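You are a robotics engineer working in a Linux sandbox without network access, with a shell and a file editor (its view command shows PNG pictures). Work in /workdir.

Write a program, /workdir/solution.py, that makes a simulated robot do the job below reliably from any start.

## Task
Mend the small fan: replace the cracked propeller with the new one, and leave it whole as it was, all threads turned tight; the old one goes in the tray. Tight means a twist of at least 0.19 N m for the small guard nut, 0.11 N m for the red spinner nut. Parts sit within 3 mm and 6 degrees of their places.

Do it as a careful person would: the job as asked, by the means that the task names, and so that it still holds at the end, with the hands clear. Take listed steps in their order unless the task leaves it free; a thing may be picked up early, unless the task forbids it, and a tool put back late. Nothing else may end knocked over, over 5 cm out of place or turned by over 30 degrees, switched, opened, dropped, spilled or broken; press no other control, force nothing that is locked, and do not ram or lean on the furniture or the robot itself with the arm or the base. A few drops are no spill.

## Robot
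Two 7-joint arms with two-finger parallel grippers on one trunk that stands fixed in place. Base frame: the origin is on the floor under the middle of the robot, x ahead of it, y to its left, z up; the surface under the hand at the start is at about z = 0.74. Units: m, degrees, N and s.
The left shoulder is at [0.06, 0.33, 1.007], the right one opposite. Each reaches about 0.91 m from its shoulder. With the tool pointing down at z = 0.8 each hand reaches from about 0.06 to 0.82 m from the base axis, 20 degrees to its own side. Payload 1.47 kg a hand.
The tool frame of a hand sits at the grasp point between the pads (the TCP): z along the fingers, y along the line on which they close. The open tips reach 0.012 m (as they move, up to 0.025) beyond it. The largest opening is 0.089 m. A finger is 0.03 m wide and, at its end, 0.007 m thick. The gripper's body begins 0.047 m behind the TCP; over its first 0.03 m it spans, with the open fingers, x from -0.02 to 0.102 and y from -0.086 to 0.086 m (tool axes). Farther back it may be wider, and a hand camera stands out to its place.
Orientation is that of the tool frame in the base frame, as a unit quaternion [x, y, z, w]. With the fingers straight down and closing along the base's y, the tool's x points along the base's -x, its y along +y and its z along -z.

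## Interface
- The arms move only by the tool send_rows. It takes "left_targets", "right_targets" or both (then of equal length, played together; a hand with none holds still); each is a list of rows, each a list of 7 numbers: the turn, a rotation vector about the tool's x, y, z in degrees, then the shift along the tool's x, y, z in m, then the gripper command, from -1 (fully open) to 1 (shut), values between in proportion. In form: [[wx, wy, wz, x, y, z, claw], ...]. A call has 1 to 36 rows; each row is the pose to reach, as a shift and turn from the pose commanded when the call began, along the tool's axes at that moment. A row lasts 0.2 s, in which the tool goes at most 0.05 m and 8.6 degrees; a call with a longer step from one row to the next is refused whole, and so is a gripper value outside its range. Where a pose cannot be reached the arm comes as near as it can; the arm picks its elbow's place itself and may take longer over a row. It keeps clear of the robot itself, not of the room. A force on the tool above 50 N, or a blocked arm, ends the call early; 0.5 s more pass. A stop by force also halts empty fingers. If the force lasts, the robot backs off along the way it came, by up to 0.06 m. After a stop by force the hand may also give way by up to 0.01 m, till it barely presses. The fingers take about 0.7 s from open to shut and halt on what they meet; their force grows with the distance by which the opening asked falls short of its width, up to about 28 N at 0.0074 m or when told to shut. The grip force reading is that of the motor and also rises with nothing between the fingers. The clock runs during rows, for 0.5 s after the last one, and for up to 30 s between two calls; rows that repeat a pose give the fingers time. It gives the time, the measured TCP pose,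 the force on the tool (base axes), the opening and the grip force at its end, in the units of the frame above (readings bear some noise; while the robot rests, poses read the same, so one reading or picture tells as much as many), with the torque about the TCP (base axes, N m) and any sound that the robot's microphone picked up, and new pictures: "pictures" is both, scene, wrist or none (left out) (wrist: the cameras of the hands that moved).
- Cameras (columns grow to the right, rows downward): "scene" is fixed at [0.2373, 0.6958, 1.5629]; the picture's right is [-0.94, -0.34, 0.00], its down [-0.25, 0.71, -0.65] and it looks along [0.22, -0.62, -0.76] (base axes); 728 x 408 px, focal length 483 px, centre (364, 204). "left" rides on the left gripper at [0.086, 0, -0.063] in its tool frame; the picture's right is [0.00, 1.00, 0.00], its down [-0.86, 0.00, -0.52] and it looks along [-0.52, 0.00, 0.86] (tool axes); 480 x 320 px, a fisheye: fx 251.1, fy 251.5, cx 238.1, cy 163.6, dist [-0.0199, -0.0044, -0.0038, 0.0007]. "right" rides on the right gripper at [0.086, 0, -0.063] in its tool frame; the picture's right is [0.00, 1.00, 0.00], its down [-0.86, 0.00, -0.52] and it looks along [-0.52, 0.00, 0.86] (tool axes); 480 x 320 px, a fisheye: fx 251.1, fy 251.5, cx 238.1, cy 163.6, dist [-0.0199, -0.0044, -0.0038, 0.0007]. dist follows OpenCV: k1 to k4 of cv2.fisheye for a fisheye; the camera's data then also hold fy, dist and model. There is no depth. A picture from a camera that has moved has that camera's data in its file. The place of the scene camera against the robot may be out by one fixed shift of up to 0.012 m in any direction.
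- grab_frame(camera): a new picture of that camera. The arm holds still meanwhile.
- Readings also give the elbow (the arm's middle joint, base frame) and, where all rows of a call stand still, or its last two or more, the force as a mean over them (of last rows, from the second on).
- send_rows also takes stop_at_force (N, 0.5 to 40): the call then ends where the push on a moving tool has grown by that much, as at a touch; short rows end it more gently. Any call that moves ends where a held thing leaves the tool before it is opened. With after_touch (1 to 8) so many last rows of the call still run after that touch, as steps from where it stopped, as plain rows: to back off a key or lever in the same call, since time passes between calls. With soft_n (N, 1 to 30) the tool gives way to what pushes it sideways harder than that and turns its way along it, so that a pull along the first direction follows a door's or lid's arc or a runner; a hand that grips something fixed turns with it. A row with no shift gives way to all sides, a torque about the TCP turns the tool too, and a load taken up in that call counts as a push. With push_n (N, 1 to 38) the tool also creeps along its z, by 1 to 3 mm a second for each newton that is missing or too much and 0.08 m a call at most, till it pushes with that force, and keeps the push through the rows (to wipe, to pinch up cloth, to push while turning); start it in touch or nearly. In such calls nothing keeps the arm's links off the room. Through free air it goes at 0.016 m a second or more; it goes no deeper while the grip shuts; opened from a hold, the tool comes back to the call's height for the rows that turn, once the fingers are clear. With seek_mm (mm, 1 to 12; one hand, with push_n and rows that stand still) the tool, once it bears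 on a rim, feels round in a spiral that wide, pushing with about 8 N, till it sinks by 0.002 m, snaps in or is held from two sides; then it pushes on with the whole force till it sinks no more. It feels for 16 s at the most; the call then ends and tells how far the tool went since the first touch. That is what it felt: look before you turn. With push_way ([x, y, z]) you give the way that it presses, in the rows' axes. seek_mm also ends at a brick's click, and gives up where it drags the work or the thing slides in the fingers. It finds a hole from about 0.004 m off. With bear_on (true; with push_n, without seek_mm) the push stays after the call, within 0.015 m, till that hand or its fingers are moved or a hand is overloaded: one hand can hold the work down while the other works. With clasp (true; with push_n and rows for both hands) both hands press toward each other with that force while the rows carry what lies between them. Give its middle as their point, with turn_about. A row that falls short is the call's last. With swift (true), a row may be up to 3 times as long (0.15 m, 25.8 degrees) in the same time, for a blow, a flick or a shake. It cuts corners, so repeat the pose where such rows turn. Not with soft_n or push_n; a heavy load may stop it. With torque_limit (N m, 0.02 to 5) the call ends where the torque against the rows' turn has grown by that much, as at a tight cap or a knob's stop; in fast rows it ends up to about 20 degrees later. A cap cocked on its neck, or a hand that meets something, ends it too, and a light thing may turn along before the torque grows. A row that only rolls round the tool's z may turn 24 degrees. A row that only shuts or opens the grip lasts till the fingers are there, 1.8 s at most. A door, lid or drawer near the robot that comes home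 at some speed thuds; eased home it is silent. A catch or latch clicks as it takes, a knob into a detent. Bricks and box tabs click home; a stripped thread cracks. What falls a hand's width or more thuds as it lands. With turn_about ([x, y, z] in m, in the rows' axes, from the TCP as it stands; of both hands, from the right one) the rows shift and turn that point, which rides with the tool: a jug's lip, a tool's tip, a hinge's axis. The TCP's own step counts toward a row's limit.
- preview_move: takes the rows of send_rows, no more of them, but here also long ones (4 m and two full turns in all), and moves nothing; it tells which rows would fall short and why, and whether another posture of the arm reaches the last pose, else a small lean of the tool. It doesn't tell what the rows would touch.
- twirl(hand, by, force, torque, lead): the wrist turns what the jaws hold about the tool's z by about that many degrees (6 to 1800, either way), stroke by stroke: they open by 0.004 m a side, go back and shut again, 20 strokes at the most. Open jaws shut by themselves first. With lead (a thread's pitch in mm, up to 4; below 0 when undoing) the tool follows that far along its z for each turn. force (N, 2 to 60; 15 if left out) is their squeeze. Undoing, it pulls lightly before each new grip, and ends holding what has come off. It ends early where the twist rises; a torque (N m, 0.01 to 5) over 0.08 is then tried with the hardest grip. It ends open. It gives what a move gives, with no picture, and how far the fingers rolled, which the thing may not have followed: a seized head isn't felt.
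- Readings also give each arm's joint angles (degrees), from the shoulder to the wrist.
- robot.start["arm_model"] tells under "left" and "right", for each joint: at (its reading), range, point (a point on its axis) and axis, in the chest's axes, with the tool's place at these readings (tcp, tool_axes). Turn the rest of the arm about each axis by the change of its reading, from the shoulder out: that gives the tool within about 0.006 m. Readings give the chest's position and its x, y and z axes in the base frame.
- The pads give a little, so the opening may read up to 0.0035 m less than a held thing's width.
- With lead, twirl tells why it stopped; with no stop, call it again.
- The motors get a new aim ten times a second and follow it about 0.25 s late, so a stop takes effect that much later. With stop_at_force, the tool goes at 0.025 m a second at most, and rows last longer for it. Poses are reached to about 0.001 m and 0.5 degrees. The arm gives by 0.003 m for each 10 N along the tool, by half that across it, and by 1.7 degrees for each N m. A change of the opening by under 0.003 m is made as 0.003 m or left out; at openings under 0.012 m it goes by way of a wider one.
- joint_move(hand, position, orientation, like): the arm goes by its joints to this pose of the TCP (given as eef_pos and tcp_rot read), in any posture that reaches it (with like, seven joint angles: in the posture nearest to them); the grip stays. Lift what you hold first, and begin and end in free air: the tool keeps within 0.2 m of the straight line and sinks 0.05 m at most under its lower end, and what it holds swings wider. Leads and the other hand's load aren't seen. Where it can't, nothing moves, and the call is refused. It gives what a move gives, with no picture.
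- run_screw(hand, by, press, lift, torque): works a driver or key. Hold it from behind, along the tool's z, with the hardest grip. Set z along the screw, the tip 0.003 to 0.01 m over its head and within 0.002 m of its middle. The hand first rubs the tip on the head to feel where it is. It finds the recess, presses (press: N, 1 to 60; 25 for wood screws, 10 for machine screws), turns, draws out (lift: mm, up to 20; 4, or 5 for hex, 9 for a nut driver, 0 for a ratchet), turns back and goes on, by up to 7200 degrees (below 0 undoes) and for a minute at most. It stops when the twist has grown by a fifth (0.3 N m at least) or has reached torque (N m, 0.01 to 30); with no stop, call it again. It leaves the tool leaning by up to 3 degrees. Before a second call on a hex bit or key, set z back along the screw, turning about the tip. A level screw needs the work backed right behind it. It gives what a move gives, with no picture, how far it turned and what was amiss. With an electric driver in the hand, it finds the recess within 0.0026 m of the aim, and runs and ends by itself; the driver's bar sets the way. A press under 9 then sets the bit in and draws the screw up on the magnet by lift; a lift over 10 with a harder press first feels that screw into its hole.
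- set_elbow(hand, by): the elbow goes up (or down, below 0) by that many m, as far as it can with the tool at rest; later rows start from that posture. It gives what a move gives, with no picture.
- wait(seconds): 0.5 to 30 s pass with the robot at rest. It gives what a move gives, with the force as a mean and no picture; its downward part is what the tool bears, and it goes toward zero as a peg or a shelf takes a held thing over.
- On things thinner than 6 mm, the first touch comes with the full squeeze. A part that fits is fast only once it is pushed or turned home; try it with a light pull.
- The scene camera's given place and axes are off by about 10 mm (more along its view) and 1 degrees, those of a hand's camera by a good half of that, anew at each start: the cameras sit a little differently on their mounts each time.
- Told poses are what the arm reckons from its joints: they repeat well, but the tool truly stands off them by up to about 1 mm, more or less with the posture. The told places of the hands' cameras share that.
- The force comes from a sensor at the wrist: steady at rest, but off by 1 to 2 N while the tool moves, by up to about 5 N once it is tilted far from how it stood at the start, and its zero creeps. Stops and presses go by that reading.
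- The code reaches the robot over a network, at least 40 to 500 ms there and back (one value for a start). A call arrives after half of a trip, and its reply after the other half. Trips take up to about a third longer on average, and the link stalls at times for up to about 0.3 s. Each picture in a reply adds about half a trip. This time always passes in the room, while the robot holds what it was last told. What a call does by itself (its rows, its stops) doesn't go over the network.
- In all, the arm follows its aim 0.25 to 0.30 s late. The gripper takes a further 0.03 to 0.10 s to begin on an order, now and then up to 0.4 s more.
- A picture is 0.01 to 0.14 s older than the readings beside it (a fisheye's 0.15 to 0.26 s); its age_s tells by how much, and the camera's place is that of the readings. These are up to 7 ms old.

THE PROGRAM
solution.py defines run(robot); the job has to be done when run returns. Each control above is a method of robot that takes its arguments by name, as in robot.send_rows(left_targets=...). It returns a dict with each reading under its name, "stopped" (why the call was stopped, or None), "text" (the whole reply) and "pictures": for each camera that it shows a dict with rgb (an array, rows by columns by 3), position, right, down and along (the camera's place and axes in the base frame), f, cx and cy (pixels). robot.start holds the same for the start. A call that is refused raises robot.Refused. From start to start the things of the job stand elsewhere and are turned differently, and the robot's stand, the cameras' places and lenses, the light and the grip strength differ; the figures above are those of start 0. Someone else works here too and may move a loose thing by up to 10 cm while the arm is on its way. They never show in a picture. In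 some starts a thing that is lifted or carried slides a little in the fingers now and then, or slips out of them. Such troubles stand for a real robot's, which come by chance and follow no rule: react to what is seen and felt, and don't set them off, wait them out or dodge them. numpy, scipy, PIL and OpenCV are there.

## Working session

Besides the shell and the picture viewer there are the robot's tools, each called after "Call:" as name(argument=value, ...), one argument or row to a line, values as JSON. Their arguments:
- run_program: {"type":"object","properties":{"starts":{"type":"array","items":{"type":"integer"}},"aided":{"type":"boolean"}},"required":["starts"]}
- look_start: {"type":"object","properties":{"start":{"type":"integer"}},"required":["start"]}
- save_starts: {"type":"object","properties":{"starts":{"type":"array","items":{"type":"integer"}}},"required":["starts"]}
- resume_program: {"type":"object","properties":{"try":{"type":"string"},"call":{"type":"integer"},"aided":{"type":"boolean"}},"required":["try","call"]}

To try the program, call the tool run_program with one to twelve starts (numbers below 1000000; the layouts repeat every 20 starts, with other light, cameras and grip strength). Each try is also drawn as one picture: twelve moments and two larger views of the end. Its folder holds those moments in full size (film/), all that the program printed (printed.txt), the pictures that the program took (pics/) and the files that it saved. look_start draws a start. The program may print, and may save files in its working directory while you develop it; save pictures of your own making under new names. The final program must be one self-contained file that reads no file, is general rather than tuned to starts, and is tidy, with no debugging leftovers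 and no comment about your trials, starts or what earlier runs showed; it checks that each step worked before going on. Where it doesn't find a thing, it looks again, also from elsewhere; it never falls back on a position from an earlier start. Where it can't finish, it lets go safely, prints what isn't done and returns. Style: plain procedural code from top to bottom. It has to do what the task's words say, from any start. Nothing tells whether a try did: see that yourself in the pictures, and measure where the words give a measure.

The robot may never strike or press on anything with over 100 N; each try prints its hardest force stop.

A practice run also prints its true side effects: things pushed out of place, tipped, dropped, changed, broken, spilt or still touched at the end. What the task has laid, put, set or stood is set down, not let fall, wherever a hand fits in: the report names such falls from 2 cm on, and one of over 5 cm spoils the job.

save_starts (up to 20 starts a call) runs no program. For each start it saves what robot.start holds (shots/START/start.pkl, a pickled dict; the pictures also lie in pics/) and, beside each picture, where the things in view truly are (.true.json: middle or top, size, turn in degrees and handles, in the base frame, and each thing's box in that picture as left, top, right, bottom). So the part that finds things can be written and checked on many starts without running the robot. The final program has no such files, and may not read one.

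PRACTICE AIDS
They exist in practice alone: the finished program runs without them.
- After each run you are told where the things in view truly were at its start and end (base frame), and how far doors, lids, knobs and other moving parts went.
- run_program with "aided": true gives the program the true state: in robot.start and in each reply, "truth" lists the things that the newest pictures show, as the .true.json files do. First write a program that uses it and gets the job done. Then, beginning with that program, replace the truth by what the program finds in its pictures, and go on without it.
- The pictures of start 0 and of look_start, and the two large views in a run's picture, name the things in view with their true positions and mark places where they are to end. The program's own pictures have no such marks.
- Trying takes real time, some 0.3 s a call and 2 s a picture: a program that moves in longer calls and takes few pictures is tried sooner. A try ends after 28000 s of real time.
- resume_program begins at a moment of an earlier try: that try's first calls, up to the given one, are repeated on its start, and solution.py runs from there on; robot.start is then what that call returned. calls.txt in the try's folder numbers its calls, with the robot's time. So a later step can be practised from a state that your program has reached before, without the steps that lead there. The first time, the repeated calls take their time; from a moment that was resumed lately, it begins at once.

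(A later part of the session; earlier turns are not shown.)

Call:
run_program(
  starts=[209,210,211,212],
  aided=true,
)

```text
start 209: the program ran to its end; ended at 1829 s after 862 calls; force stops 0; side effects: none; picture: runs/040_start209/film.png
truly, at the start (base frame, m): new propeller middle [0.377, 0.289, 0.757], turned 108.0 degrees; small front guard middle [0.465, -0.07, 0.9], turned -90.0 degrees; small rear guard middle [0.465, -0.07, 0.855], turned -90.0 degrees; small guard nut middle [0.455, -0.07, 0.842], turned -90.0 degrees; red spinner nut middle [0.455, -0.07, 0.9], turned -90.0 degrees; black guard pin middle [0.582, -0.07, 0.876], turned -90.0 degrees; black guard pin middle [0.391, 0.04, 0.876], turned -90.0 degrees; black guard pin middle [0.392, -0.18, 0.876], turned -90.0 degrees; cracked propeller middle [0.455, -0.08, 0.874], turned -90.0 degrees; guard scrap top [0.526, -0.342, 0.744], turned -58.0 degrees
truly, at the end (base frame, m): new propeller middle [0.463, -0.064, 0.874], turned 34.0 degrees; small front guard middle [0.465, -0.07, 0.9], turned -90.0 degrees; small rear guard middle [0.465, -0.07, 0.855], turned -90.0 degrees; red spinner nut middle [0.455, -0.07, 0.9], turned 31.0 degrees; black guard pin middle [0.582, -0.07, 0.876], turned -88.0 degrees; black guard pin middle [0.392, 0.04, 0.875], turned -91.0 degrees; black guard pin middle [0.392, -0.18, 0.875], turned -88.0 degrees; cracked propeller middle [0.511, -0.345, 0.761], turned 149.0 degrees; guard scrap top [0.526, -0.342, 0.744], turned -58.0 degrees; yellow cross screwdriver middle [0.519, 0.625, 0.848], turned 83.0 degrees; rubber cord bush middle [0.385, 0.62, 0.755], turned -90.0 degrees; red fibre washer middle [0.31, 0.68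, 0.751], turned -90.0 degrees; grey pivot cap middle [0.385, 0.69, 0.747], turned -90.0 degrees; pointer dial middle [0.465, 0.69, 0.751], turned -60.0 degrees; toothed tilt ring middle [0.32, 0.765, 0.744], turned -90.0 degrees; black capacitor middle [0.395, 0.775, 0.755], turned -96.0 degrees
the held thing slipped out; trying again
the held thing slipped out; trying again
the fingers did not close on the new propeller; trying again
the held thing slipped out; trying again
The fan is mended.

start 210: the program ran to its end; ended at 1767 s after 774 calls; force stops 0; side effects: none; picture: runs/040_start210/film.png
truly, at the start (base frame, m): new propeller middle [0.436, 0.39, 0.757], turned 157.0 degrees; small front guard middle [0.465, 0.03, 0.9], turned -90.0 degrees; small rear guard middle [0.465, 0.03, 0.855], turned -90.0 degrees; small guard nut middle [0.455, 0.03, 0.842], turned -90.0 degrees; red spinner nut middle [0.455, 0.03, 0.9], turned -90.0 degrees; black guard pin middle [0.582, 0.03, 0.876], turned -90.0 degrees; black guard pin middle [0.391, 0.14, 0.876], turned -90.0 degrees; black guard pin middle [0.392, -0.08, 0.876], turned -90.0 degrees; cracked propeller middle [0.455, 0.02, 0.874], turned -90.0 degrees; guard scrap top [0.463, -0.192, 0.744], turned -91.0 degrees
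truly, at the end (base frame, m): new propeller middle [0.446, 0.035, 0.874], turned 153.0 degrees; small front guard middle [0.465, 0.03, 0.9], turned -90.0 degrees; small rear guard middle [0.465, 0.03, 0.855], turned -90.0 degrees; red spinner nut middle [0.455, 0.03, 0.9], turned 6.0 degrees; black guard pin middle [0.582, 0.03, 0.875], turned -89.0 degrees; black guard pin middle [0.392, -0.08, 0.875], turned -88.0 degrees; cracked propeller middle [0.48, -0.187, 0.761], turned 56.0 degrees; guard scrap top [0.463, -0.192, 0.744], turned -91.0 degrees; yellow cross screwdriver middle [0.519, 0.725, 0.848], turned 83.0 degrees; rubber cord bush middle [0.385, 0.72, 0.755], turned -90.0 degrees; red fibre washer middle [0.31, 0.78, 0.751], turned -90.0 degrees; grey pivot cap middle [0.385, 0.79, 0.747], turned -90.0 degrees
the held thing slipped out; trying again
the held thing slipped out; trying again
the new propeller is not down on its seat; trying again
the held thing slipped out; trying again
the new propeller is not down on its seat; trying again
The fan is mended.

start 211: the program ran to its end; ended at 2163 s after 1026 calls; force stops 0; side effects: none; picture: runs/040_start211/film.png
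truly, at the start (base frame, m): new propeller middle [0.485, 0.367, 0.757], turned -70.0 degrees; small front guard middle [0.565, 0.08, 0.9], turned -90.0 degrees; small rear guard middle [0.565, 0.08, 0.855], turned -90.0 degrees; small guard nut middle [0.555, 0.08, 0.842], turned -90.0 degrees; red spinner nut middle [0.555, 0.08, 0.9], turned -90.0 degrees; black guard pin middle [0.682, 0.08, 0.876], turned -90.0 degrees; black guard pin middle [0.491, 0.19, 0.876], turned -90.0 degrees; black guard pin middle [0.492, -0.03, 0.876], turned -90.0 degrees; cracked propeller middle [0.555, 0.07, 0.874], turned -90.0 degrees; guard scrap top [0.679, -0.274, 0.744], turned -89.0 degrees
truly, at the end (base frame, m): new propeller middle [0.555, 0.07, 0.874], turned -86.0 degrees; small front guard middle [0.565, 0.08, 0.9], turned -90.0 degrees; small rear guard middle [0.565, 0.08, 0.855], turned -90.0 degrees; small guard nut middle [0.555, 0.08, 0.842], turned -90.0 degrees; red spinner nut middle [0.555, 0.08, 0.9], turned 59.0 degrees; black guard pin middle [0.682, 0.08, 0.875], turned 169.0 degrees; black guard pin middle [0.491, 0.19, 0.875], turned -93.0 degrees; black guard pin middle [0.492, -0.03, 0.875], turned 138.0 degrees; cracked propeller middle [0.668, -0.285, 0.761], turned -164.0 degrees; guard scrap top [0.679, -0.274, 0.744], turned -89.0 degrees; rubber cord bush middle [0.485, 0.77, 0.755], turned -90.0 degrees
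the held thing slipped out; trying again
the pin is not where it was put; trying again
the held thing slipped out; trying again
the held thing slipped out; trying again
the held thing slipped out; trying again
the held thing slipped out; trying again
the held thing slipped out; trying again
The fan is mended.

start 212: the program ran to its end; ended at 1235 s after 494 calls; force stops 0; side effects: none; picture: runs/040_start212/film.png
truly, at the start (base frame, m): new propeller middle [0.543, 0.301, 0.757], turned -147.0 degrees; small front guard middle [0.565, -0.02, 0.9], turned -90.0 degrees; small rear guard middle [0.565, -0.02, 0.855], turned -90.0 degrees; small guard nut middle [0.555, -0.02, 0.842], turned -90.0 degrees; red spinner nut middle [0.555, -0.02, 0.9], turned -90.0 degrees; black guard pin middle [0.682, -0.02, 0.876], turned -90.0 degrees; black guard pin middle [0.491, 0.09, 0.876], turned -90.0 degrees; black guard pin middle [0.492, -0.13, 0.876], turned -90.0 degrees; cracked propeller middle [0.555, -0.03, 0.874], turned -90.0 degrees; guard scrap top [0.601, -0.266, 0.744], turned -62.0 degrees
truly, at the end (base frame, m): 
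the held thing slipped out; trying again
the held thing slipped out; trying again
the fingers came down on the new propeller; trying again
the fingers came down on the new propeller; trying again
the fingers came down on the new propeller; trying again
the fingers came down on the new propeller; trying again
Stopped: too many tries have failed. Not done: fit the new propeller; fit and tighten the spinner nut; fit the front guard; press the guard pins home.
```

```bash
cd /workdir && for r in 209 210 211 212; do echo == $r; grep -E "^(LOST|SEARCH)|PRINT" runs/040_start$r/log.txt | grep -v "pin stands\|pin pressed" | cut -c1-190; done
```

```text
== 209
PRINT t=492.7 the held thing slipped out; trying again
LOST spinner nut [-0.0535, -0.0325, 0.2143]
PRINT t=544.5 done: search spinner nut 0.746999979019165 [0.4109, -0.0898, 0.8498]
PRINT t=560.6 done: search spinner nut 0.9987000226974487 [0.4109, -0.0898, 0.8548]
SEARCH spinner nut true [-0.0484, -0.0157, 0.11] tilt 87 err [0.0039, -0.0048, 0.0048]
LOST spinner nut [-0.0535, -0.0325, 0.2143]
PRINT t=646.4 done: search spinner nut 1.489799976348877 [0.4109, -0.0868, 0.8498]
SEARCH spinner nut true [-0.0484, -0.0157, 0.11] tilt 87 err [0.0039, -0.0018, -0.0002]
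PRINT t=663.9 done: turning spot 0.13 [-0.138, -0.472, 0.008] -4.3867
PRINT t=663.9 done: grab -0.0 right 30.0 [0.0, 0.0, -1.0]
PRINT t=700.2 done: lie 1905 1.0938 [0.0055, 0.0084] [0.3135, -0.539, 0.7468]
PRINT t=731.2 done: lie 2684 1.1243 [0.0073, 0.0074] [0.3247, -0.5418, 0.7468]
PRINT t=816.2 the held thing slipped out; trying again
LOST new propeller [-0.0133, 0.0654, 0.2356]
PRINT t=868.5 done: search new propeller 2.7816998958587646 [0.4461, 0.0271, 0.9038]
SEARCH new propeller true [-0.0024, 0.0973, 0.148] tilt 13 err [-0.0069, -0.0009, -0.0012]
PRINT t=876.1 done: grab -0.0002 left -22.2562 [0.0, 0.0, -1.0]
PRINT t=930.9 the fingers did not close on the new propeller; trying again
LOST new propeller [-0.072, 0.3384, 0.0827]
PRINT t=967.2 done: search new propeller 0.8700000047683716 [0.3154, 0.2761, 0.7788]
SEARCH new propeller true [-0.1324, 0.3523, 0.017] tilt 0 err [-0.0076, -0.0069, 0.0048]
PRINT t=1047.1 the held thing slipped out; trying again
LOST spinner nut [-0.0017, -0.007, 0.216]
PRINT t=1097.6 done: search spinner nut 0.448199987411499 [0.4147, -0.0883, 0.8548]
PRINT t=1114.1 done: search spinner nut 0.6947000026702881 [0.4147, -0.0943, 0.8498]
PRINT t=1128.4 done: search spinner nut 0.6947000026702881 [0.4147, -0.0943, 0.8498]
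SEARCH spinner nut true [-0.0374, -0.0167, 0.105] tilt 177 err [-0.0033, -0.0083, 0.0048]
PRINT t=1134.5 done: grab -0.0002 left -24.5756 [0.0, 0.0, -1.0]
LOST spinner nut [-0.0017, -0.007, 0.216]
PRINT t=1199.5 done: search spinner nut 1.4390000104904175 [0.4147, -0.0853, 0.8498]
SEARCH spinner nut true [-0.0374, -0.0167, 0.105] tilt 177 err [-0.0033, 0.0007, 0.0048]
PRINT t=1217.3 done: turning spot 0.13 [-0.138, -0.472, 0.008] -4.3867
PRINT t=1217.3 done: grab -0.0 right 30.0 [0.0, 0.0, -1.0]
PRINT t=1253.2 done: lie 3033 0.9346 [0.0077, 0.0079] [0.3192, -0.5412, 0.7468]
PRINT t=1284.8 done: lie 1897 1.1053 [0.0055, 0.0085] [0.3184, -0.5453, 0.7468]
PRINT t=1316.1 done: lie 2682 1.1277 [0.0073, 0.0073] [0.3227, -0.5409, 0.7468]
PRINT t=1580.1 done: spinner proud by 0.0004
PRINT t=1630.8 done: guard proud by -0.0002
PRINT t=1822.7 The fan is mended.
== 210
PRINT t=467.8 the held thing slipped out; trying again
LOST spinner nut [-0.0888, -0.0517, 0.2152]
PRINT t=522.1 done: search spinner nut 1.045799970626831 [0.3998, -0.0013, 0.8504]
SEARCH spinner nut true [-0.0576, -0.0244, 0.106] tilt 3 err [0.0018, -0.0063, 0.0044]
LOST spinner nut [-0.0888, -0.0517, 0.2152]
PRINT t=617.5 done: search spinner nut 1.4055999517440796 [0.3998, 0.0017, 0.8454]
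SEARCH spinner nut true [-0.0576, -0.0244, 0.106] tilt 3 err [0.0018, -0.0033, -0.0006]
PRINT t=636.4 done: turning spot 0.13 [-0.138, -0.472, 0.008] 11.3887
PRINT t=636.4 done: grab -0.0 right 45.0 [0.0, 0.0, -1.0]
PRINT t=674.5 done: lie 2707 1.0717 [0.0073, 0.0074] [0.3183, -0.4427, 0.7467]
PRINT t=765.2 the held thing slipped out; trying again
LOST new propeller [-0.0014, 0.0373, 0.2348]
PRINT t=822.4 done: search new propeller 2.6679000854492188 [0.4552, 0.0887, 0.9094]
SEARCH new propeller true [-0.0116, 0.0626, 0.156] tilt 15 err [0.0112, -0.0033, -0.0036]
PRINT t=829.4 done: grab -0.0 left -33.753 [0.0, 0.0, -1.0]
PRINT t=920.5 the new propeller is not down on its seat; trying again
PRINT t=964.5 the held thing slipped out; trying again
LOST spinner nut [-0.0224, -0.075, 0.2146]
PRINT t=1019.1 done: search spinner nut 0.9034000039100647 [0.3852, 0.0174, 0.8454]
SEARCH spinner nut true [-0.0706, -0.0084, 0.112] tilt 87 err [0.0002, -0.0036, -0.0066]
PRINT t=1028.4 done: grab -0.0001 left -22.4176 [0.0, 0.0, -1.0]
LOST spinner nut [-0.0224, -0.075, 0.2146]
PRINT t=1099.0 done: search spinner nut 1.444200038909912 [0.3882, 0.0174, 0.8504]
SEARCH spinner nut true [-0.0706, -0.0084, 0.112] tilt 87 err [0.0032, -0.0036, -0.0016]
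PRINT t=1117.9 done: turning spot 0.13 [-0.138, -0.472, 0.008] 11.3887
PRINT t=1117.9 done: grab -0.0 right 45.0 [0.0, 0.0, -1.0]
PRINT t=1155.7 done: lie 1944 1.121 [0.0055, 0.0084] [0.3166, -0.4421, 0.7467]
PRINT t=1188.4 done: lie 1906 1.0722 [0.0054, 0.0083] [0.3181, -0.4434, 0.7467]
PRINT t=1227.9 done: lie 2711 1.0703 [0.0073, 0.0074] [0.3295, -0.443, 0.7467]
PRINT t=1286.4 the new propeller is not down on its seat; trying again
PRINT t=1504.9 done: spinner proud by -0.0
PRINT t=1556.9 done: guard proud by -0.0014
PRINT t=1760.3 The fan is mended.
== 211
PRINT t=98.5 the held thing slipped out; trying again
PRINT t=130.7 done: turning spot 0.13 [-0.138, -0.472, 0.008] 80.224
LOST pin [-0.0729, -0.1807, 0.0902]
PRINT t=163.9 done: search pin 1.2516000270843506 [0.5123, -0.0912, 0.7472]
SEARCH pin true [-0.0372, -0.1735, 0.008] tilt 90 err [-0.0057, 0.0018, -0.0008]
PRINT t=163.9 done: grab 0.0091 right 270.0 [0.0, 0.4695, -0.8829]
PRINT t=202.6 done: lie 974 1.3333 [0.0035, 0.0062] [0.4206, -0.3929, 0.7466]
PRINT t=238.6 done: lie 964 1.3806 [0.0036, 0.0062] [0.4171, -0.3881, 0.7466]
PRINT t=259.4 the pin is not where it was put; trying again
PRINT t=290.6 done: turning spot 0.124 [-0.154, -0.488, 0.008] -102.8043
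LOST pin [-0.138, -0.472, 0.008]
PRINT t=323.2 done: search pin 1.1552000045776367 [0.4472, -0.3285, 0.7472]
SEARCH pin true [-0.1052, -0.4055, 0.008] tilt 90 err [-0.0028, -0.0035, -0.0008]
PRINT t=323.2 done: grab 0.012 right -0.0 [0.0, 0.0, -1.0]
PRINT t=360.4 done: lie 989 1.3561 [0.0035, 0.0063] [0.3985, -0.4085, 0.7466]
PRINT t=390.2 done: lie 971 1.4221 [0.0035, 0.0063] [0.403, -0.4103, 0.7466]
PRINT t=458.8 the held thing slipped out; trying again
PRINT t=472.9 done: upright pin [-0.0004, -0.0002, 0.0122] -5.0208001136779785 -6.533599853515625
PRINT t=771.1 the held thing slipped out; trying again
LOST spinner nut [-0.0069, -0.005, 0.2146]
PRINT t=819.9 done: search spinner nut 1.5 [0.4973, 0.0305, 0.8552]
SEARCH spinner nut true [-0.0582, -0.0485, 0.112] tilt 110 err [0.0003, -0.0015, 0.0032]
LOST spinner nut [-0.0069, -0.005, 0.2146]
PRINT t=925.0 done: search spinner nut 1.669100046157837 [0.4973, 0.0305, 0.8552]
SEARCH spinner nut true [-0.0582, -0.0485, 0.112] tilt 110 err [0.0003, -0.0015, 0.0032]
PRINT t=952.5 done: turning spot 0.13 [-0.138, -0.472, 0.008] 80.224
PRINT t=952.5 done: grab -0.0001 right 45.0 [0.0, 0.0, -1.0]
PRINT t=988.1 done: lie 2156 1.0819 [0.0054, 0.0083] [0.4176, -0.3941, 0.7466]
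PRINT t=1025.0 done: lie 2204 1.0741 [0.0055, 0.0082] [0.4178, -0.3922, 0.7466]
PRINT t=1055.5 done: lie 2706 1.0859 [0.0073, 0.0074] [0.419, -0.3847, 0.7466]
PRINT t=1145.7 the held thing slipped out; trying again
LOST new propeller [-0.0165, 0.0727, 0.2352]
PRINT t=1205.3 done: search new propeller 2.6105000972747803 [0.5457, 0.1752, 0.9042]
SEARCH new propeller true [-0.0112, 0.0825, 0.151] tilt 13 err [0.0017, 0.0122, -0.0038]
PRINT t=1211.9 done: grab -0.0001 left -29.6721 [0.0, 0.0, -1.0]
PRINT t=1317.9 the held thing slipped out; trying again
LOST spinner nut [-0.0335, -0.1095, 0.2162]
PRINT t=1374.2 done: search spinner nut 1.1159000396728516 [0.5307, -0.008, 0.7502]
SEARCH spinner nut true [-0.0242, -0.0885, 0.009] tilt 0 err [-0.0003, 0.0, 0.0012]
PRINT t=1398.9 done: turning spot 0.13 [-0.138, -0.472, 0.008] 80.224
PRINT t=1398.9 done: grab -0.004 right 75.0 [0.2346, 0.8754, -0.4226]
PRINT t=1437.5 done: lie 2279 0.9168 [0.0058, 0.008] [0.4185, -0.3641, 0.7466]
PRINT t=1467.3 done: lie 2153 1.0702 [0.0054, 0.0082] [0.4208, -0.3902, 0.7466]
PRINT t=1498.4 done: lie 2707 1.0822 [0.0073, 0.0074] [0.4188, -0.384, 0.7466]
PRINT t=1688.3 done: spinner proud by 0.0002
PRINT t=1739.7 done: guard proud by -0.0
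PRINT t=1764.7 the held thing slipped out; trying again
PRINT t=1810.1 done: turning spot 0.13 [-0.138, -0.472, 0.008] 80.224
LOST pin [-0.0728, -0.124, 0.2004]
PRINT t=1858.6 done: search pin 1.3489999771118164 [0.4524, -0.0975, 0.7472]
SEARCH pin true [-0.1022, -0.1775, 0.013] tilt 180 err [-0.0006, -0.0005, -0.0058]
PRINT t=1858.6 done: grab 0.0103 right 15.0 [0.4082, 0.1094, -0.9063]
PRINT t=1895.7 done: lie 645 1.5495 [0.0035, 0.0037] [0.4169, -0.3972, 0.7466]
PRINT t=1926.0 done: lie 992 1.3488 [0.0036, 0.0061] [0.4176, -0.3909, 0.7466]
PRINT t=2156.7 The fan is mended.
== 212
PRINT t=515.7 the held thing slipped out; trying again
LOST spinner nut [-0.0762, -0.0457, 0.2164]
PRINT t=575.1 done: search spinner nut 1.0240999460220337 [0.5093, -0.0507, 0.8505]
SEARCH spinner nut true [-0.0445, -0.027, 0.105] tilt 3 err [-0.0017, -0.0037, 0.0055]
LOST spinner nut [-0.0762, -0.0457, 0.2164]
PRINT t=678.9 done: search spinner nut 1.5090999603271484 [0.5123, -0.0507, 0.8455]
SEARCH spinner nut true [-0.0445, -0.027, 0.105] tilt 3 err [0.0013, -0.0037, 0.0005]
PRINT t=701.1 done: turning spot 0.13 [-0.138, -0.472, 0.008] 65.6285
PRINT t=701.1 done: grab -0.0 right 30.0 [0.0, 0.0, -1.0]
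PRINT t=744.0 done: lie 2716 1.0891 [0.0073, 0.0074] [0.4186, -0.4924, 0.7467]
PRINT t=844.4 the held thing slipped out; trying again
LOST new propeller [-0.0016, 0.1707, 0.2352]
PRINT t=908.2 done: search new propeller 1.881700038909912 [0.5189, 0.1697, 0.7745]
SEARCH new propeller true [-0.0305, 0.186, 0.017] tilt 180 err [-0.0061, 0.0037, 0.0005]
PRINT t=916.2 done: grab 0.0082 left 88.4613 [0.0, 0.0, -1.0]
PRINT t=982.5 the fingers came down on the new propeller; trying again
LOST new propeller [-0.0048, 0.3249, 0.0752]
PRINT t=1025.2 done: search new propeller 1.6441999673843384 [0.5517, 0.3059, 0.7745]
SEARCH new propeller true [0.0045, 0.322, 0.017] tilt 180 err [-0.0083, 0.0039, 0.0005]
PRINT t=1050.0 the fingers came down on the new propeller; trying again
LOST new propeller [-0.0047, 0.3245, 0.075]
PRINT t=1092.9 done: search new propeller 1.8041000366210938 [0.5518, 0.3055, 0.7745]
SEARCH new propeller true [0.0045, 0.322, 0.017] tilt 180 err [-0.0082, 0.0035, 0.0005]
PRINT t=1117.7 the fingers came down on the new propeller; trying again
LOST new propeller [-0.0047, 0.3243, 0.0748]
PRINT t=1162.9 done: search new propeller 1.5003000497817993 [0.5518, 0.3053, 0.7745]
SEARCH new propeller true [0.0045, 0.322, 0.017] tilt 180 err [-0.0082, 0.0033, 0.0005]
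PRINT t=1188.0 the fingers came down on the new propeller; trying again
LOST new propeller [-0.0038, 0.3251, 0.0752]
PRINT t=1232.0 done: search new propeller 1.6634000539779663 [0.5527, 0.3031, 0.7745]
SEARCH no truth [0.5527, 0.3031, 0.7745]
PRINT t=1232.0 Stopped: too many tries have failed. Not done: fit the new propeller; fit and tighten the spinner nut; fit the front guard; press the guard pins home.
```

View /workdir/runs/040_start212/film.png

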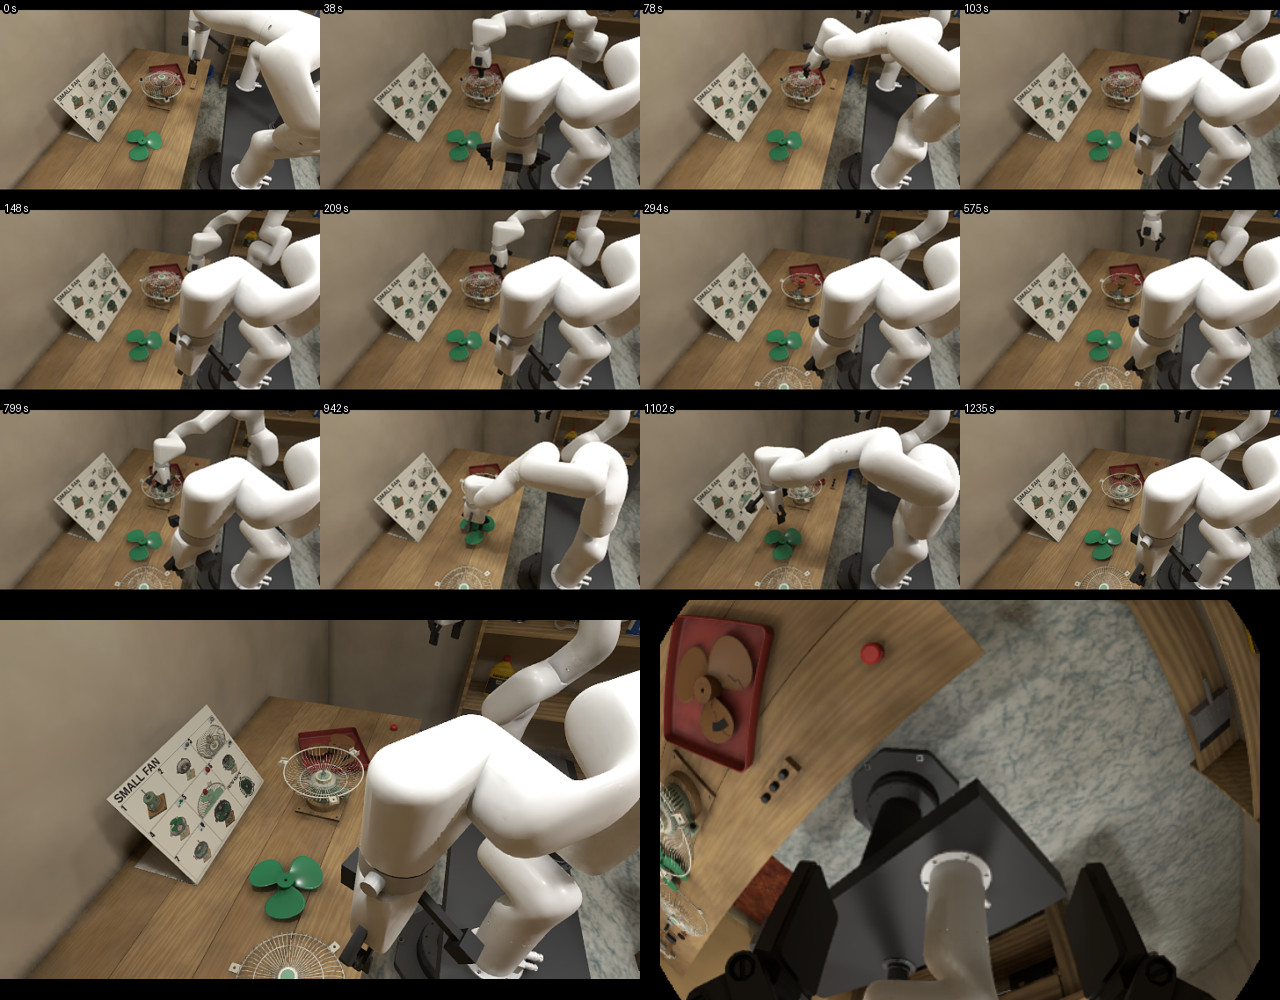

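```bash
cd /workdir && grep -n "hub_seated\|PRINT.*seat" runs/040_start210/log.txt | cut -c1-260 | head -50; for r in 209 211; do grep "hub_seated.*lower" runs/040_start$r/log.txt | cut -c1-260; done
```

```text
396:#381 t913.3 L fit_new_propeller/hub_seated/feel_height/set_fingers  p [0.4549, 0.0299, 0.953] fac 29.5 tilt 0.1 F [-0.4, 0.3, 0.2] Tz -0.01 w 0.0 J 12 6 25 69 
397:#382 t914.3 L fit_new_propeller/hub_seated/feel_height/move  p [0.4651, 0.0132, 0.9524] fac 29.5 tilt 0.1 F [-0.1, -0.1, 0.1] Tz -0.01 w 0.0 J 14 10 25 71 
398:#383 t917.2 L fit_new_propeller/hub_seated/feel_height/lower/shift  p [0.4649, 0.014, 0.9212] fac 29.5 tilt 0.1 F [-0.2, -0.1, 0.1] Tz 0.0 w 0.0 J 14 11 25 71 
399:#384 t919.4 L fit_new_propeller/hub_seated/feel_height/lower/shift  p [0.4652, 0.0127, 0.9138] fac 29.5 tilt 0.0 F [0.1, -0.2, 1.0] Tz 0.0 w 0.0 J 14 12 25 72 ['stopped in row 7 (left hand): TOUCH']
400:#385 t920.5 L fit_new_propeller/hub_seated/feel_height/shift  p [0.4651, 0.0129, 0.9438] fac 29.5 tilt 0.1 F [-0.6, -0.2, 0.2] Tz 0.0 w 0.0 J 14 10 25 71 
401:PRINT t=920.5 the new propeller is not down on its seat; trying again
405:#389 t927.8 L recover_new_propeller/back_on_shaft/hub_seated/feel_height/set_fingers  p [0.4563, 0.0302, 1.0493] fac -37.3 tilt 0.1 F [-0.6, 0.1, 0.0] Tz 0.0 w 0.0 J 11 3 27 1 
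406:#390 t928.9 L recover_new_propeller/back_on_shaft/hub_seated/feel_height/move  p [0.4433, 0.0144, 0.9769] fac -37.3 tilt 0.1 F [-0.1, -0.5, 0.4] Tz 0.0 w 0.0 J 12 5 27 4 
407:#391 t933.5 L recover_new_propeller/back_on_shaft/hub_seated/feel_height/lower/shift  p [0.4439, 0.015, 0.9195] fac -37.4 tilt 0.1 F [-0.2, 0.1, 0.1] Tz 0.0 w 0.0 J 13 8 27 5 
408:#392 t935.3 L recover_new_propeller/back_on_shaft/hub_seated/feel_height/lower/shift  p [0.4445, 0.0147, 0.9142] fac -37.4 tilt 0.1 F [-0.4, 0.1, 0.7] Tz 0.0 w 0.0 J 13 9 27 5 ['stopped in row 5 (left hand): TOUCH']
409:#393 t936.6 L recover_new_propeller/back_on_shaft/hub_seated/feel_height/shift  p [0.444, 0.015, 0.944] fac -37.4 tilt 0.1 F [0.1, 0.0, -0.1] Tz -0.02 w 0.0 J 12 7 27 4 
593:#564 t1279.0 L fit_spinner/fit_new_propeller/hub_seated/feel_height/set_fingers  p [0.4557, 0.0298, 0.9542] fac 30.4 tilt 0.3 F [-0.4, 0.1, -0.4] Tz 0.0 w 0.0 J 14 6 24 70 
594:#565 t1279.9 L fit_spinner/fit_new_propeller/hub_seated/feel_height/move  p [0.4651, 0.0132, 0.9541] fac 30.4 tilt 0.5 F [-0.4, 0.3, -0.7] Tz 0.0 w 0.0 J 15 10 24 72 
595:#566 t1283.1 L fit_spinner/fit_new_propeller/hub_seated/feel_height/lower/shift  p [0.4653, 0.0136, 0.9208] fac 30.4 tilt 0.5 F [-0.2, 0.1, -0.1] Tz 0.0 w 0.0 J 15 12 24 72 
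596:#567 t1285.3 L fit_spinner/fit_new_propeller/hub_seated/feel_height/lower/shift  p [0.4656, 0.0134, 0.9139] fac 30.4 tilt 0.3 F [0.0, 0.3, 0.5] Tz 0.0 w 0.0 J 15 12 24 72 ['stopped in row 7 (left hand): TOUCH']
597:#568 t1286.4 L fit_spinner/fit_new_propeller/hub_seated/feel_height/shift  p [0.4646, 0.0138, 0.9441] fac 30.4 tilt 0.3 F [-0.1, 0.3, -0.8] Tz 0.0 w 0.0 J 15 10 24 72 
598:PRINT t=1286.4 the new propeller is not down on its seat; trying again
602:#572 t1293.8 L fit_spinner/recover_new_propeller/back_on_shaft/hub_seated/feel_height/set_fingers  p [0.4559, 0.03, 1.0492] fac -37.2 tilt 0.0 F [-0.6, 0.2, 0.0] Tz 0.0 w 0.0 J 12 3 26 1 
603:#573 t1295.0 L fit_spinner/recover_new_propeller/back_on_shaft/hub_seated/feel_height/move  p [0.4435, 0.0145, 0.9762] fac -37.3 tilt 0.1 F [-0.6, 0.1, 0.1] Tz 0.0 w 0.0 J 13 5 26 4 
604:#574 t1299.6 L fit_spinner/recover_new_propeller/back_on_shaft/hub_seated/feel_height/lower/shift  p [0.4446, 0.0151, 0.9206] fac -37.3 tilt 0.1 F [-0.5, 0.4, -0.4] Tz 0.01 w 0.0 J 13 8 26 5 
605:#575 t1301.7 L fit_spinner/recover_new_propeller/back_on_shaft/hub_seated/feel_height/lower/shift  p [0.4442, 0.0147, 0.914] fac -37.3 tilt 0.1 F [-0.1, 0.2, 0.3] Tz 0.0 w 0.0 J 14 9 26 5 ['stopped in row 7 (left hand): TOUCH']
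606:#576 t1302.9 L fit_spinner/recover_new_propeller/back_on_shaft/hub_seated/feel_height/shift  p [0.4442, 0.0147, 0.9442] fac -37.3 tilt 0.0 F [-0.4, 0.4, -0.1] Tz 0.0 w 0.0 J 13 7 26 4 
#468 t1018.5 L fit_new_propeller/hub_seated/feel_height/lower/shift  p [0.4672, -0.0857, 0.9205] fac 33.9 tilt 0.2 F [-0.7, -0.1, -0.2] Tz 0.01 w 0.0 J 27 25 22 86 
#469 t1020.5 L fit_new_propeller/hub_seated/feel_height/lower/shift  p [0.4671, -0.0858, 0.9152] fac 33.9 tilt 0.1 F [-0.4, 0.0, 0.5] Tz 0.0 w 0.0 J 27 25 22 86 ['stopped in row 7 (left hand): TOUCH']
#657 t1369.3 L fit_spinner/fit_new_propeller/hub_seated/feel_height/lower/shift  p [0.4671, -0.0854, 0.9213] fac 34.1 tilt 0.3 F [-0.8, 0.1, 0.4] Tz 0.02 w 0.0 J 27 24 21 86 
#658 t1371.3 L fit_spinner/fit_new_propeller/hub_seated/feel_height/lower/shift  p [0.4672, -0.0855, 0.9152] fac 34.1 tilt 0.3 F [-1.0, 0.2, 1.3] Tz 0.03 w 0.0 J 27 25 21 86 ['stopped in row 7 (left hand): TOUCH']
#592 t1289.0 L fit_new_propeller/hub_seated/feel_height/lower/shift  p [0.5661, 0.0636, 0.9209] fac 34.6 tilt 0.2 F [-1.0, -0.1, 0.7] Tz 0.0 w 0.0 J 14 22 16 66 
#593 t1291.0 L fit_new_propeller/hub_seated/feel_height/lower/shift  p [0.5666, 0.0647, 0.9157] fac 34.6 tilt 0.2 F [-0.5, 0.0, 1.0] Tz 0.0 w 0.0 J 14 22 16 66 ['stopped in row 7 (left hand): TOUCH']
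```

```bash
cd /workdir && for k in "spinner proud" "guard proud" "pin stands" "pin pressed"; do echo "== $k"; grep -h "$k" runs/0[2-4]*/log.txt | awk '{print $NF}' | sort -g | tr '\n' ' ' | fold -w 200; echo; done; awk '/^#4[0-9][0-9] /' runs/040_start209/log.txt | sed -n 5,45p | cut -c1-220
```

```text
== spinner proud
-0.0003 -0.0001 -0.0 -0.0 -0.0 -0.0 -0.0 0.0 0.0001 0.0001 0.0001 0.0001 0.0001 0.0001 0.0001 0.0001 0.0001 0.0002 0.0002 0.0002 0.0002 0.0002 0.0002 0.0002 0.0002 0.0002 0.0002 0.0003 0.0003 0.0003 0
.0003 0.0003 0.0003 0.0004 0.0004 0.0004 0.0004 0.0004 0.0005 0.0005 0.0006 0.0007 0.001 
== guard proud
-0.0014 -0.0004 -0.0004 -0.0004 -0.0003 -0.0003 -0.0003 -0.0003 -0.0002 -0.0002 -0.0002 -0.0002 -0.0002 -0.0002 -0.0002 -0.0002 -0.0002 -0.0001 -0.0001 -0.0001 -0.0001 -0.0001 -0.0001 -0.0001 -0.0 -0.
0 -0.0 -0.0 -0.0 -0.0 -0.0 -0.0 -0.0 -0.0 -0.0 -0.0 -0.0 -0.0 -0.0 0.0001 0.0001 0.0001 0.0001 0.0001 0.0001 0.0001 0.0001 0.0002 0.0002 0.0002 0.0002 0.0002 0.0003 0.0004 0.0053 0.0066 0.0066 0.0067 
0.0068 0.0069 
== pin stands
-0.0006 -0.0003 -0.0001 -0.0001 -0.0001 -0.0 0.0004 0.0005 0.0006 0.0007 0.0009 0.0009 0.001 0.001 0.0011 0.0011 0.0011 0.0011 0.0011 0.0011 0.0012 0.0012 0.0012 0.0012 0.0012 0.0012 0.0012 0.0012 0.0
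012 0.0012 0.0012 0.0012 0.0013 0.0013 0.0013 0.0013 0.0013 0.0014 0.0014 0.0014 0.0014 0.0014 0.0014 0.0014 0.0014 0.0014 0.0014 0.0014 0.0015 0.0015 0.0015 0.0015 0.0015 0.0015 0.0015 0.0015 0.0015 
0.0015 0.0015 0.0015 0.0016 0.0016 0.0016 0.0016 0.0016 0.0016 0.0016 0.0017 0.0017 0.0017 0.0017 0.0017 0.0017 0.0017 0.0017 0.0017 0.0018 0.0018 0.0018 0.0018 0.0018 0.0019 0.0019 0.0019 0.0019 0.00
19 0.0019 0.0019 0.002 0.002 0.002 0.0021 0.0021 0.0022 0.0023 0.0023 0.0028 0.0029 0.0031 0.0034 0.0041 
== pin pressed
-0.0146 -0.0017 -0.0013 -0.0012 -0.0012 -0.0011 -0.0011 -0.0011 -0.0011 -0.001 -0.001 -0.001 -0.001 -0.0009 -0.0008 -0.0008 -0.0008 -0.0008 -0.0008 -0.0007 -0.0007 -0.0007 -0.0007 -0.0007 -0.0007 -0.0
006 -0.0006 -0.0006 -0.0006 -0.0006 -0.0006 -0.0006 -0.0006 -0.0005 -0.0005 -0.0005 -0.0005 -0.0005 -0.0005 -0.0005 -0.0005 -0.0005 -0.0005 -0.0005 -0.0005 -0.0004 -0.0004 -0.0004 -0.0004 -0.0004 -0.0
004 -0.0004 -0.0004 -0.0004 -0.0003 -0.0003 -0.0003 -0.0003 -0.0003 -0.0003 -0.0003 -0.0003 -0.0003 -0.0003 -0.0002 -0.0002 -0.0002 -0.0002 -0.0002 -0.0001 -0.0001 -0.0001 -0.0001 -0.0001 -0.0001 -0.0
001 -0.0 -0.0 -0.0 -0.0 0.0001 0.0002 0.0002 0.0002 0.0002 0.0003 0.0003 0.0004 0.0004 0.0004 0.0004 0.0004 0.0004 0.0004 0.0004 0.0005 0.0005 0.0005 0.0005 0.0005 0.0005 0.0006 0.0006 0.0006 0.0006 0
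.0006 0.0007 0.0007 0.0007 0.0008 0.0008 0.0009 0.0009 0.0011 
#404 t915.7 L fit_new_propeller/locate_new_propeller/view_from/travel/move  p [0.392, 0.2908, 0.9827] fac 62.1 tilt 0.0 F [-0.8, -0.3, -0.2] Tz 0.0 w 0.0889 J -3 -27 8 64 
#405 pic p077 left fit_new_propeller/locate_new_propeller/view_from/look
#406 t917.2 L fit_new_propeller/pick/set_fingers  p [0.392, 0.2908, 0.9828] fac 62.1 tilt 0.0 F [-0.8, -0.2, -0.3] Tz 0.0 w 0.0559 J -3 -27 8 64 
#407 t918.3 L fit_new_propeller/pick/reach/move  p [0.3922, 0.2906, 1.0488] fac 62.2 tilt 0.1 F [-0.3, -0.2, -0.2] Tz 0.02 w 0.0559 J -3 -28 8 64 
#408 t919.5 L fit_new_propeller/pick/reach joint_move p [0.3821, 0.268, 1.0492] fac 59.3 tilt 0.1 F [-0.8, -0.4, -0.2] Tz 0.01 w 0.0559 J 9 -29 0 69 
#409 t920.5 L fit_new_propeller/pick/sight/view_from/travel/move  p [0.3715, 0.2506, 0.9885] fac 59.3 tilt 0.1 F [-0.3, -0.5, -0.2] Tz 0.03 w 0.0559 J 10 -30 3 71 
#410 t922.4 L fit_new_propeller/pick/sight/view_from/travel/move  p [0.3708, 0.2506, 0.8329] fac 59.3 tilt 0.3 F [-0.4, -0.3, 0.1] Tz 0.0 w 0.0559 J 9 -15 4 71 
#411 pic p078 left fit_new_propeller/pick/sight/view_from/look
#412 t923.7 L fit_new_propeller/pick/move  p [0.3844, 0.2684, 0.8129] fac 59.4 tilt 0.1 F [-0.7, -0.4, 0.1] Tz 0.0 w 0.0559 J 7 -9 3 69 
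#413 t926.0 L fit_new_propeller/pick/grip/lower/shift  p [0.3838, 0.2683, 0.7909] fac 59.3 tilt 0.2 F [-0.3, -0.2, -0.2] Tz 0.01 w 0.0559 J 7 -5 3 69 
#414 t927.1 L fit_new_propeller/pick/grip/lower/shift  p [0.3842, 0.2692, 0.7866] fac 59.3 tilt 0.1 F [-0.5, -0.4, 0.1] Tz 0.01 w 0.0559 J 7 -4 3 69 
#415 t928.4 L fit_new_propeller/pick/grip/set_fingers  p [0.3841, 0.2691, 0.7866] fac 59.3 tilt 0.1 F [-0.5, -0.3, 0.0] Tz 0.0 w 0.0 J 7 -4 3 69 
#416 t929.7 L fit_new_propeller/pick/grip/let_go/set_fingers  p [0.3841, 0.2691, 0.7866] fac 59.3 tilt 0.1 F [-0.5, -0.3, 0.0] Tz 0.01 w 0.0559 J 7 -4 3 69 
#417 t930.9 L fit_new_propeller/pick/grip/let_go/shift  p [0.3834, 0.2691, 0.8215] fac 59.3 tilt 0.2 F [-0.8, -0.2, -0.5] Tz 0.0 w 0.0559 J 7 -11 3 69 
#418 t933.6 L put_back/shift  p [0.3836, 0.2692, 0.8715] fac 59.3 tilt 0.1 F [-0.9, 0.0, -0.3] Tz 0.01 w 0.0559 J 7 -19 3 68 
#419 t935.1 L recover_new_propeller/search/search/work_with/rest/reach/move  p [0.3835, 0.2692, 1.0484] fac 59.3 tilt 0.2 F [-0.5, -0.2, -0.6] Tz 0.0 w 0.0559 J 8 -29 1 69 
#420 t937.1 L recover_new_propeller/search/search/work_with/rest/reach joint_move p [0.2998, 0.5304, 1.089] fac 110.0 tilt 0.1 F [-0.6, -0.1, 0.0] Tz 0.01 w 0.0559 J -39 -32 0 70 
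#421 t938.0 R recover_new_propeller/search/search/locate_tray/survey/set_fingers  p [0.3002, -0.5299, 1.089] fac -159.8 tilt 0.3 F [0.1, -0.8, -0.4] Tz 0.0 w 0.0889 J -39 -32 0 120 
#422 t941.3 R recover_new_propeller/search/search/locate_tray/survey/reach joint_move p [0.5054, -0.3687, 1.0989] fac -0.1 tilt 0.3 F [0.1, -1.0, -0.4] Tz 0.0 w 0.0889 J -7 -5 2 -5 
#423 pic p079 right recover_new_propeller/search/search/locate_tray/survey/look_/look
#424 t943.8 R recover_new_propeller/search/search/work_with/rest/reach joint_move p [0.3012, -0.5291, 1.0893] fac -34.8 tilt 0.3 F [0.1, -0.9, -0.3] Tz 0.0 w 0.0889 J -38 -31 -1 -4 
#425 t945.1 L recover_new_propeller/search/search/views_round/set_fingers  p [0.3, 0.5302, 1.089] fac 109.7 tilt 0.2 F [-0.8, -0.3, 0.0] Tz 0.0 w 0.0889 J -39 -31 0 70 
#426 t947.4 L recover_new_propeller/search/search/views_round/reach joint_move p [0.4326, 0.2594, 1.0486] fac -10.6 tilt 0.2 F [-0.6, -0.5, -0.2] Tz 0.01 w 0.0889 J 10 -19 0 0 
#427 pic p080 left recover_new_propeller/search/search/views_round/look_/look
#428 t950.3 L recover_new_propeller/search/search/views_round/reach joint_move p [0.3661, 0.2225, 1.0484] fac -110.8 tilt 0.3 F [-0.8, -0.2, -0.2] Tz 0.01 w 0.0889 J 21 -30 -1 -90 
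#429 pic p081 left recover_new_propeller/search/search/views_round/look_/look
#430 t955.0 L recover_new_propeller/search/search/views_round/reach joint_move p [0.3837, 0.319, 1.049] fac 89.2 tilt 0.1 F [-0.5, -0.2, -0.1] Tz 0.01 w 0.0889 J 0 -30 1 90 
#431 pic p082 left recover_new_propeller/search/search/views_round/look_/look
#432 t957.9 L recover_new_propeller/search/search/views_round/reach joint_move p [0.3048, 0.2835, 1.0486] fac -10.7 tilt 0.2 F [-0.5, -0.2, -0.1] Tz 0.0 w 0.0889 J 10 -45 0 0 
#433 pic p083 left recover_new_propeller/search/search/views_round/look_/look
#434 t961.3 L recover_new_propeller/search/search/views_round/reach joint_move p [0.2789, 0.2098, 1.0486] fac -150.6 tilt 0.2 F [-0.5, -0.2, -0.3] Tz 0.01 w 0.0889 J 31 -46 -1 -120 
#435 pic p084 left recover_new_propeller/search/search/views_round/look_/look
#436 t967.2 L recover_new_propeller/search/search/views_round/reach joint_move p [0.3078, 0.3623, 1.0488] fac 129.4 tilt 0.3 F [-0.7, -0.4, -0.3] Tz 0.0 w 0.0889 J -8 -46 0 121 
#437 pic p085 left recover_new_propeller/search/search/views_round/look_/look
#438 t968.4 L fit_new_propeller/locate_new_propeller/survey/set_fingers  p [0.3078, 0.3622, 1.0487] fac 129.3 tilt 0.1 F [-0.5, -0.3, -0.4] Tz 0.0 w 0.0889 J -8 -46 0 121 
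#439 t971.5 L fit_new_propeller/locate_new_propeller/survey/reach joint_move p [0.4866, 0.3109, 1.1386] fac 0.1 tilt 0.2 F [-0.8, -0.3, -0.3] Tz 0.01 w 0.0889 J 3 -8 0 2 
#440 pic p086 left fit_new_propeller/locate_new_propeller/survey/look
#441 t974.5 L fit_new_propeller/locate_new_propeller/view_from/travel/move  p [0.3224, 0.3002, 0.9883] fac 71.6 tilt 0.2 F [-0.6, -0.1, -0.3] Tz -0.01 w 0.0889 J -6 -44 10 70 
#442 t975.8 L fit_new_propeller/locate_new_propeller/view_from/travel/move  p [0.3234, 0.3003, 0.983] fac 71.7 tilt 0.2 F [-0.6, -0.2, -0.4] Tz 0.01 w 0.0889 J -6 -43 10 70 
#443 pic p087 left fit_new_propeller/locate_new_propeller/view_from/look
#444 t977.2 L fit_new_propeller/pick/set_fingers  p [0.3234, 0.3003, 0.9831] fac 71.7 tilt 0.2 F [-0.6, -0.1, -0.3] Tz 0.0 w 0.0559 J -6 -43 10 70 
```

```bash
cd /workdir && grep -h "calibrate/touch" runs/0[2-4]*/log.txt | awk '{print $3, $8}' | tr -d ']' | sort | uniq -c | awk '{printf "%s:%s x%s  ", $2,$3,$1}' | fold -w 200; echo; grep "calibrate/touch\|fit_guard/feel_height/lower" runs/040_start210/log.txt | cut -c1-220
```

```text
L:0.9538 x3  L:0.9539 x1  L:0.954 x2  L:0.9541 x4  L:0.9542 x2  L:0.9543 x8  L:0.9544 x8  L:0.9545 x12  L:0.9546 x6  L:0.9547 x8  L:0.9548 x5  L:0.9549 x4  L:0.955 x4  L:0.9551 x2  L:0.9553 x1  L:0.95
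54 x1  L:0.9555 x1  L:0.9556 x1  R:0.9522 x1  R:0.9533 x1  R:0.9539 x2  R:0.954 x3  R:0.9541 x2  R:0.9542 x4  R:0.9543 x15  R:0.9544 x11  R:0.9545 x12  R:0.9546 x5  R:0.9547 x3  R:0.9548 x2  R:0.9549 
x4  R:0.955 x2  R:0.9551 x1  R:0.9552 x2  R:0.9553 x2  R:0.9554 x1  
#24 t36.3 R get_bearings/calibrate/touch/shift  p [0.4554, 0.0299, 0.9543] fac -77.7 tilt 0.1 F [0.3, 0.0, 0.6] Tz 0.01 w 0.0 J 44 12 -2 119 ['stopped in row 10 (right hand): TOUCH']
#53 t85.0 L get_bearings/calibrate/touch/shift  p [0.4558, 0.0302, 0.955] fac 82.7 tilt 0.4 F [-0.2, 0.0, 0.4] Tz 0.0 w 0.0 J -72 -24 99 100 ['stopped in row 8 (left hand): TOUCH']
#641 t1553.6 L fit_guard/feel_height/lower/shift  p [0.4554, 0.0306, 0.9596] fac -60.3 tilt 0.2 F [0.0, 0.3, 0.2] Tz 0.01 w 0.0 J -14 9 54 -16 
#642 t1555.7 L fit_guard/feel_height/lower/shift  p [0.456, 0.0293, 0.9536] fac -60.3 tilt 0.1 F [0.0, -0.4, 0.5] Tz 0.01 w 0.0 J -14 10 54 -16 ['stopped in row 7 (left hand): TOUCH']
```

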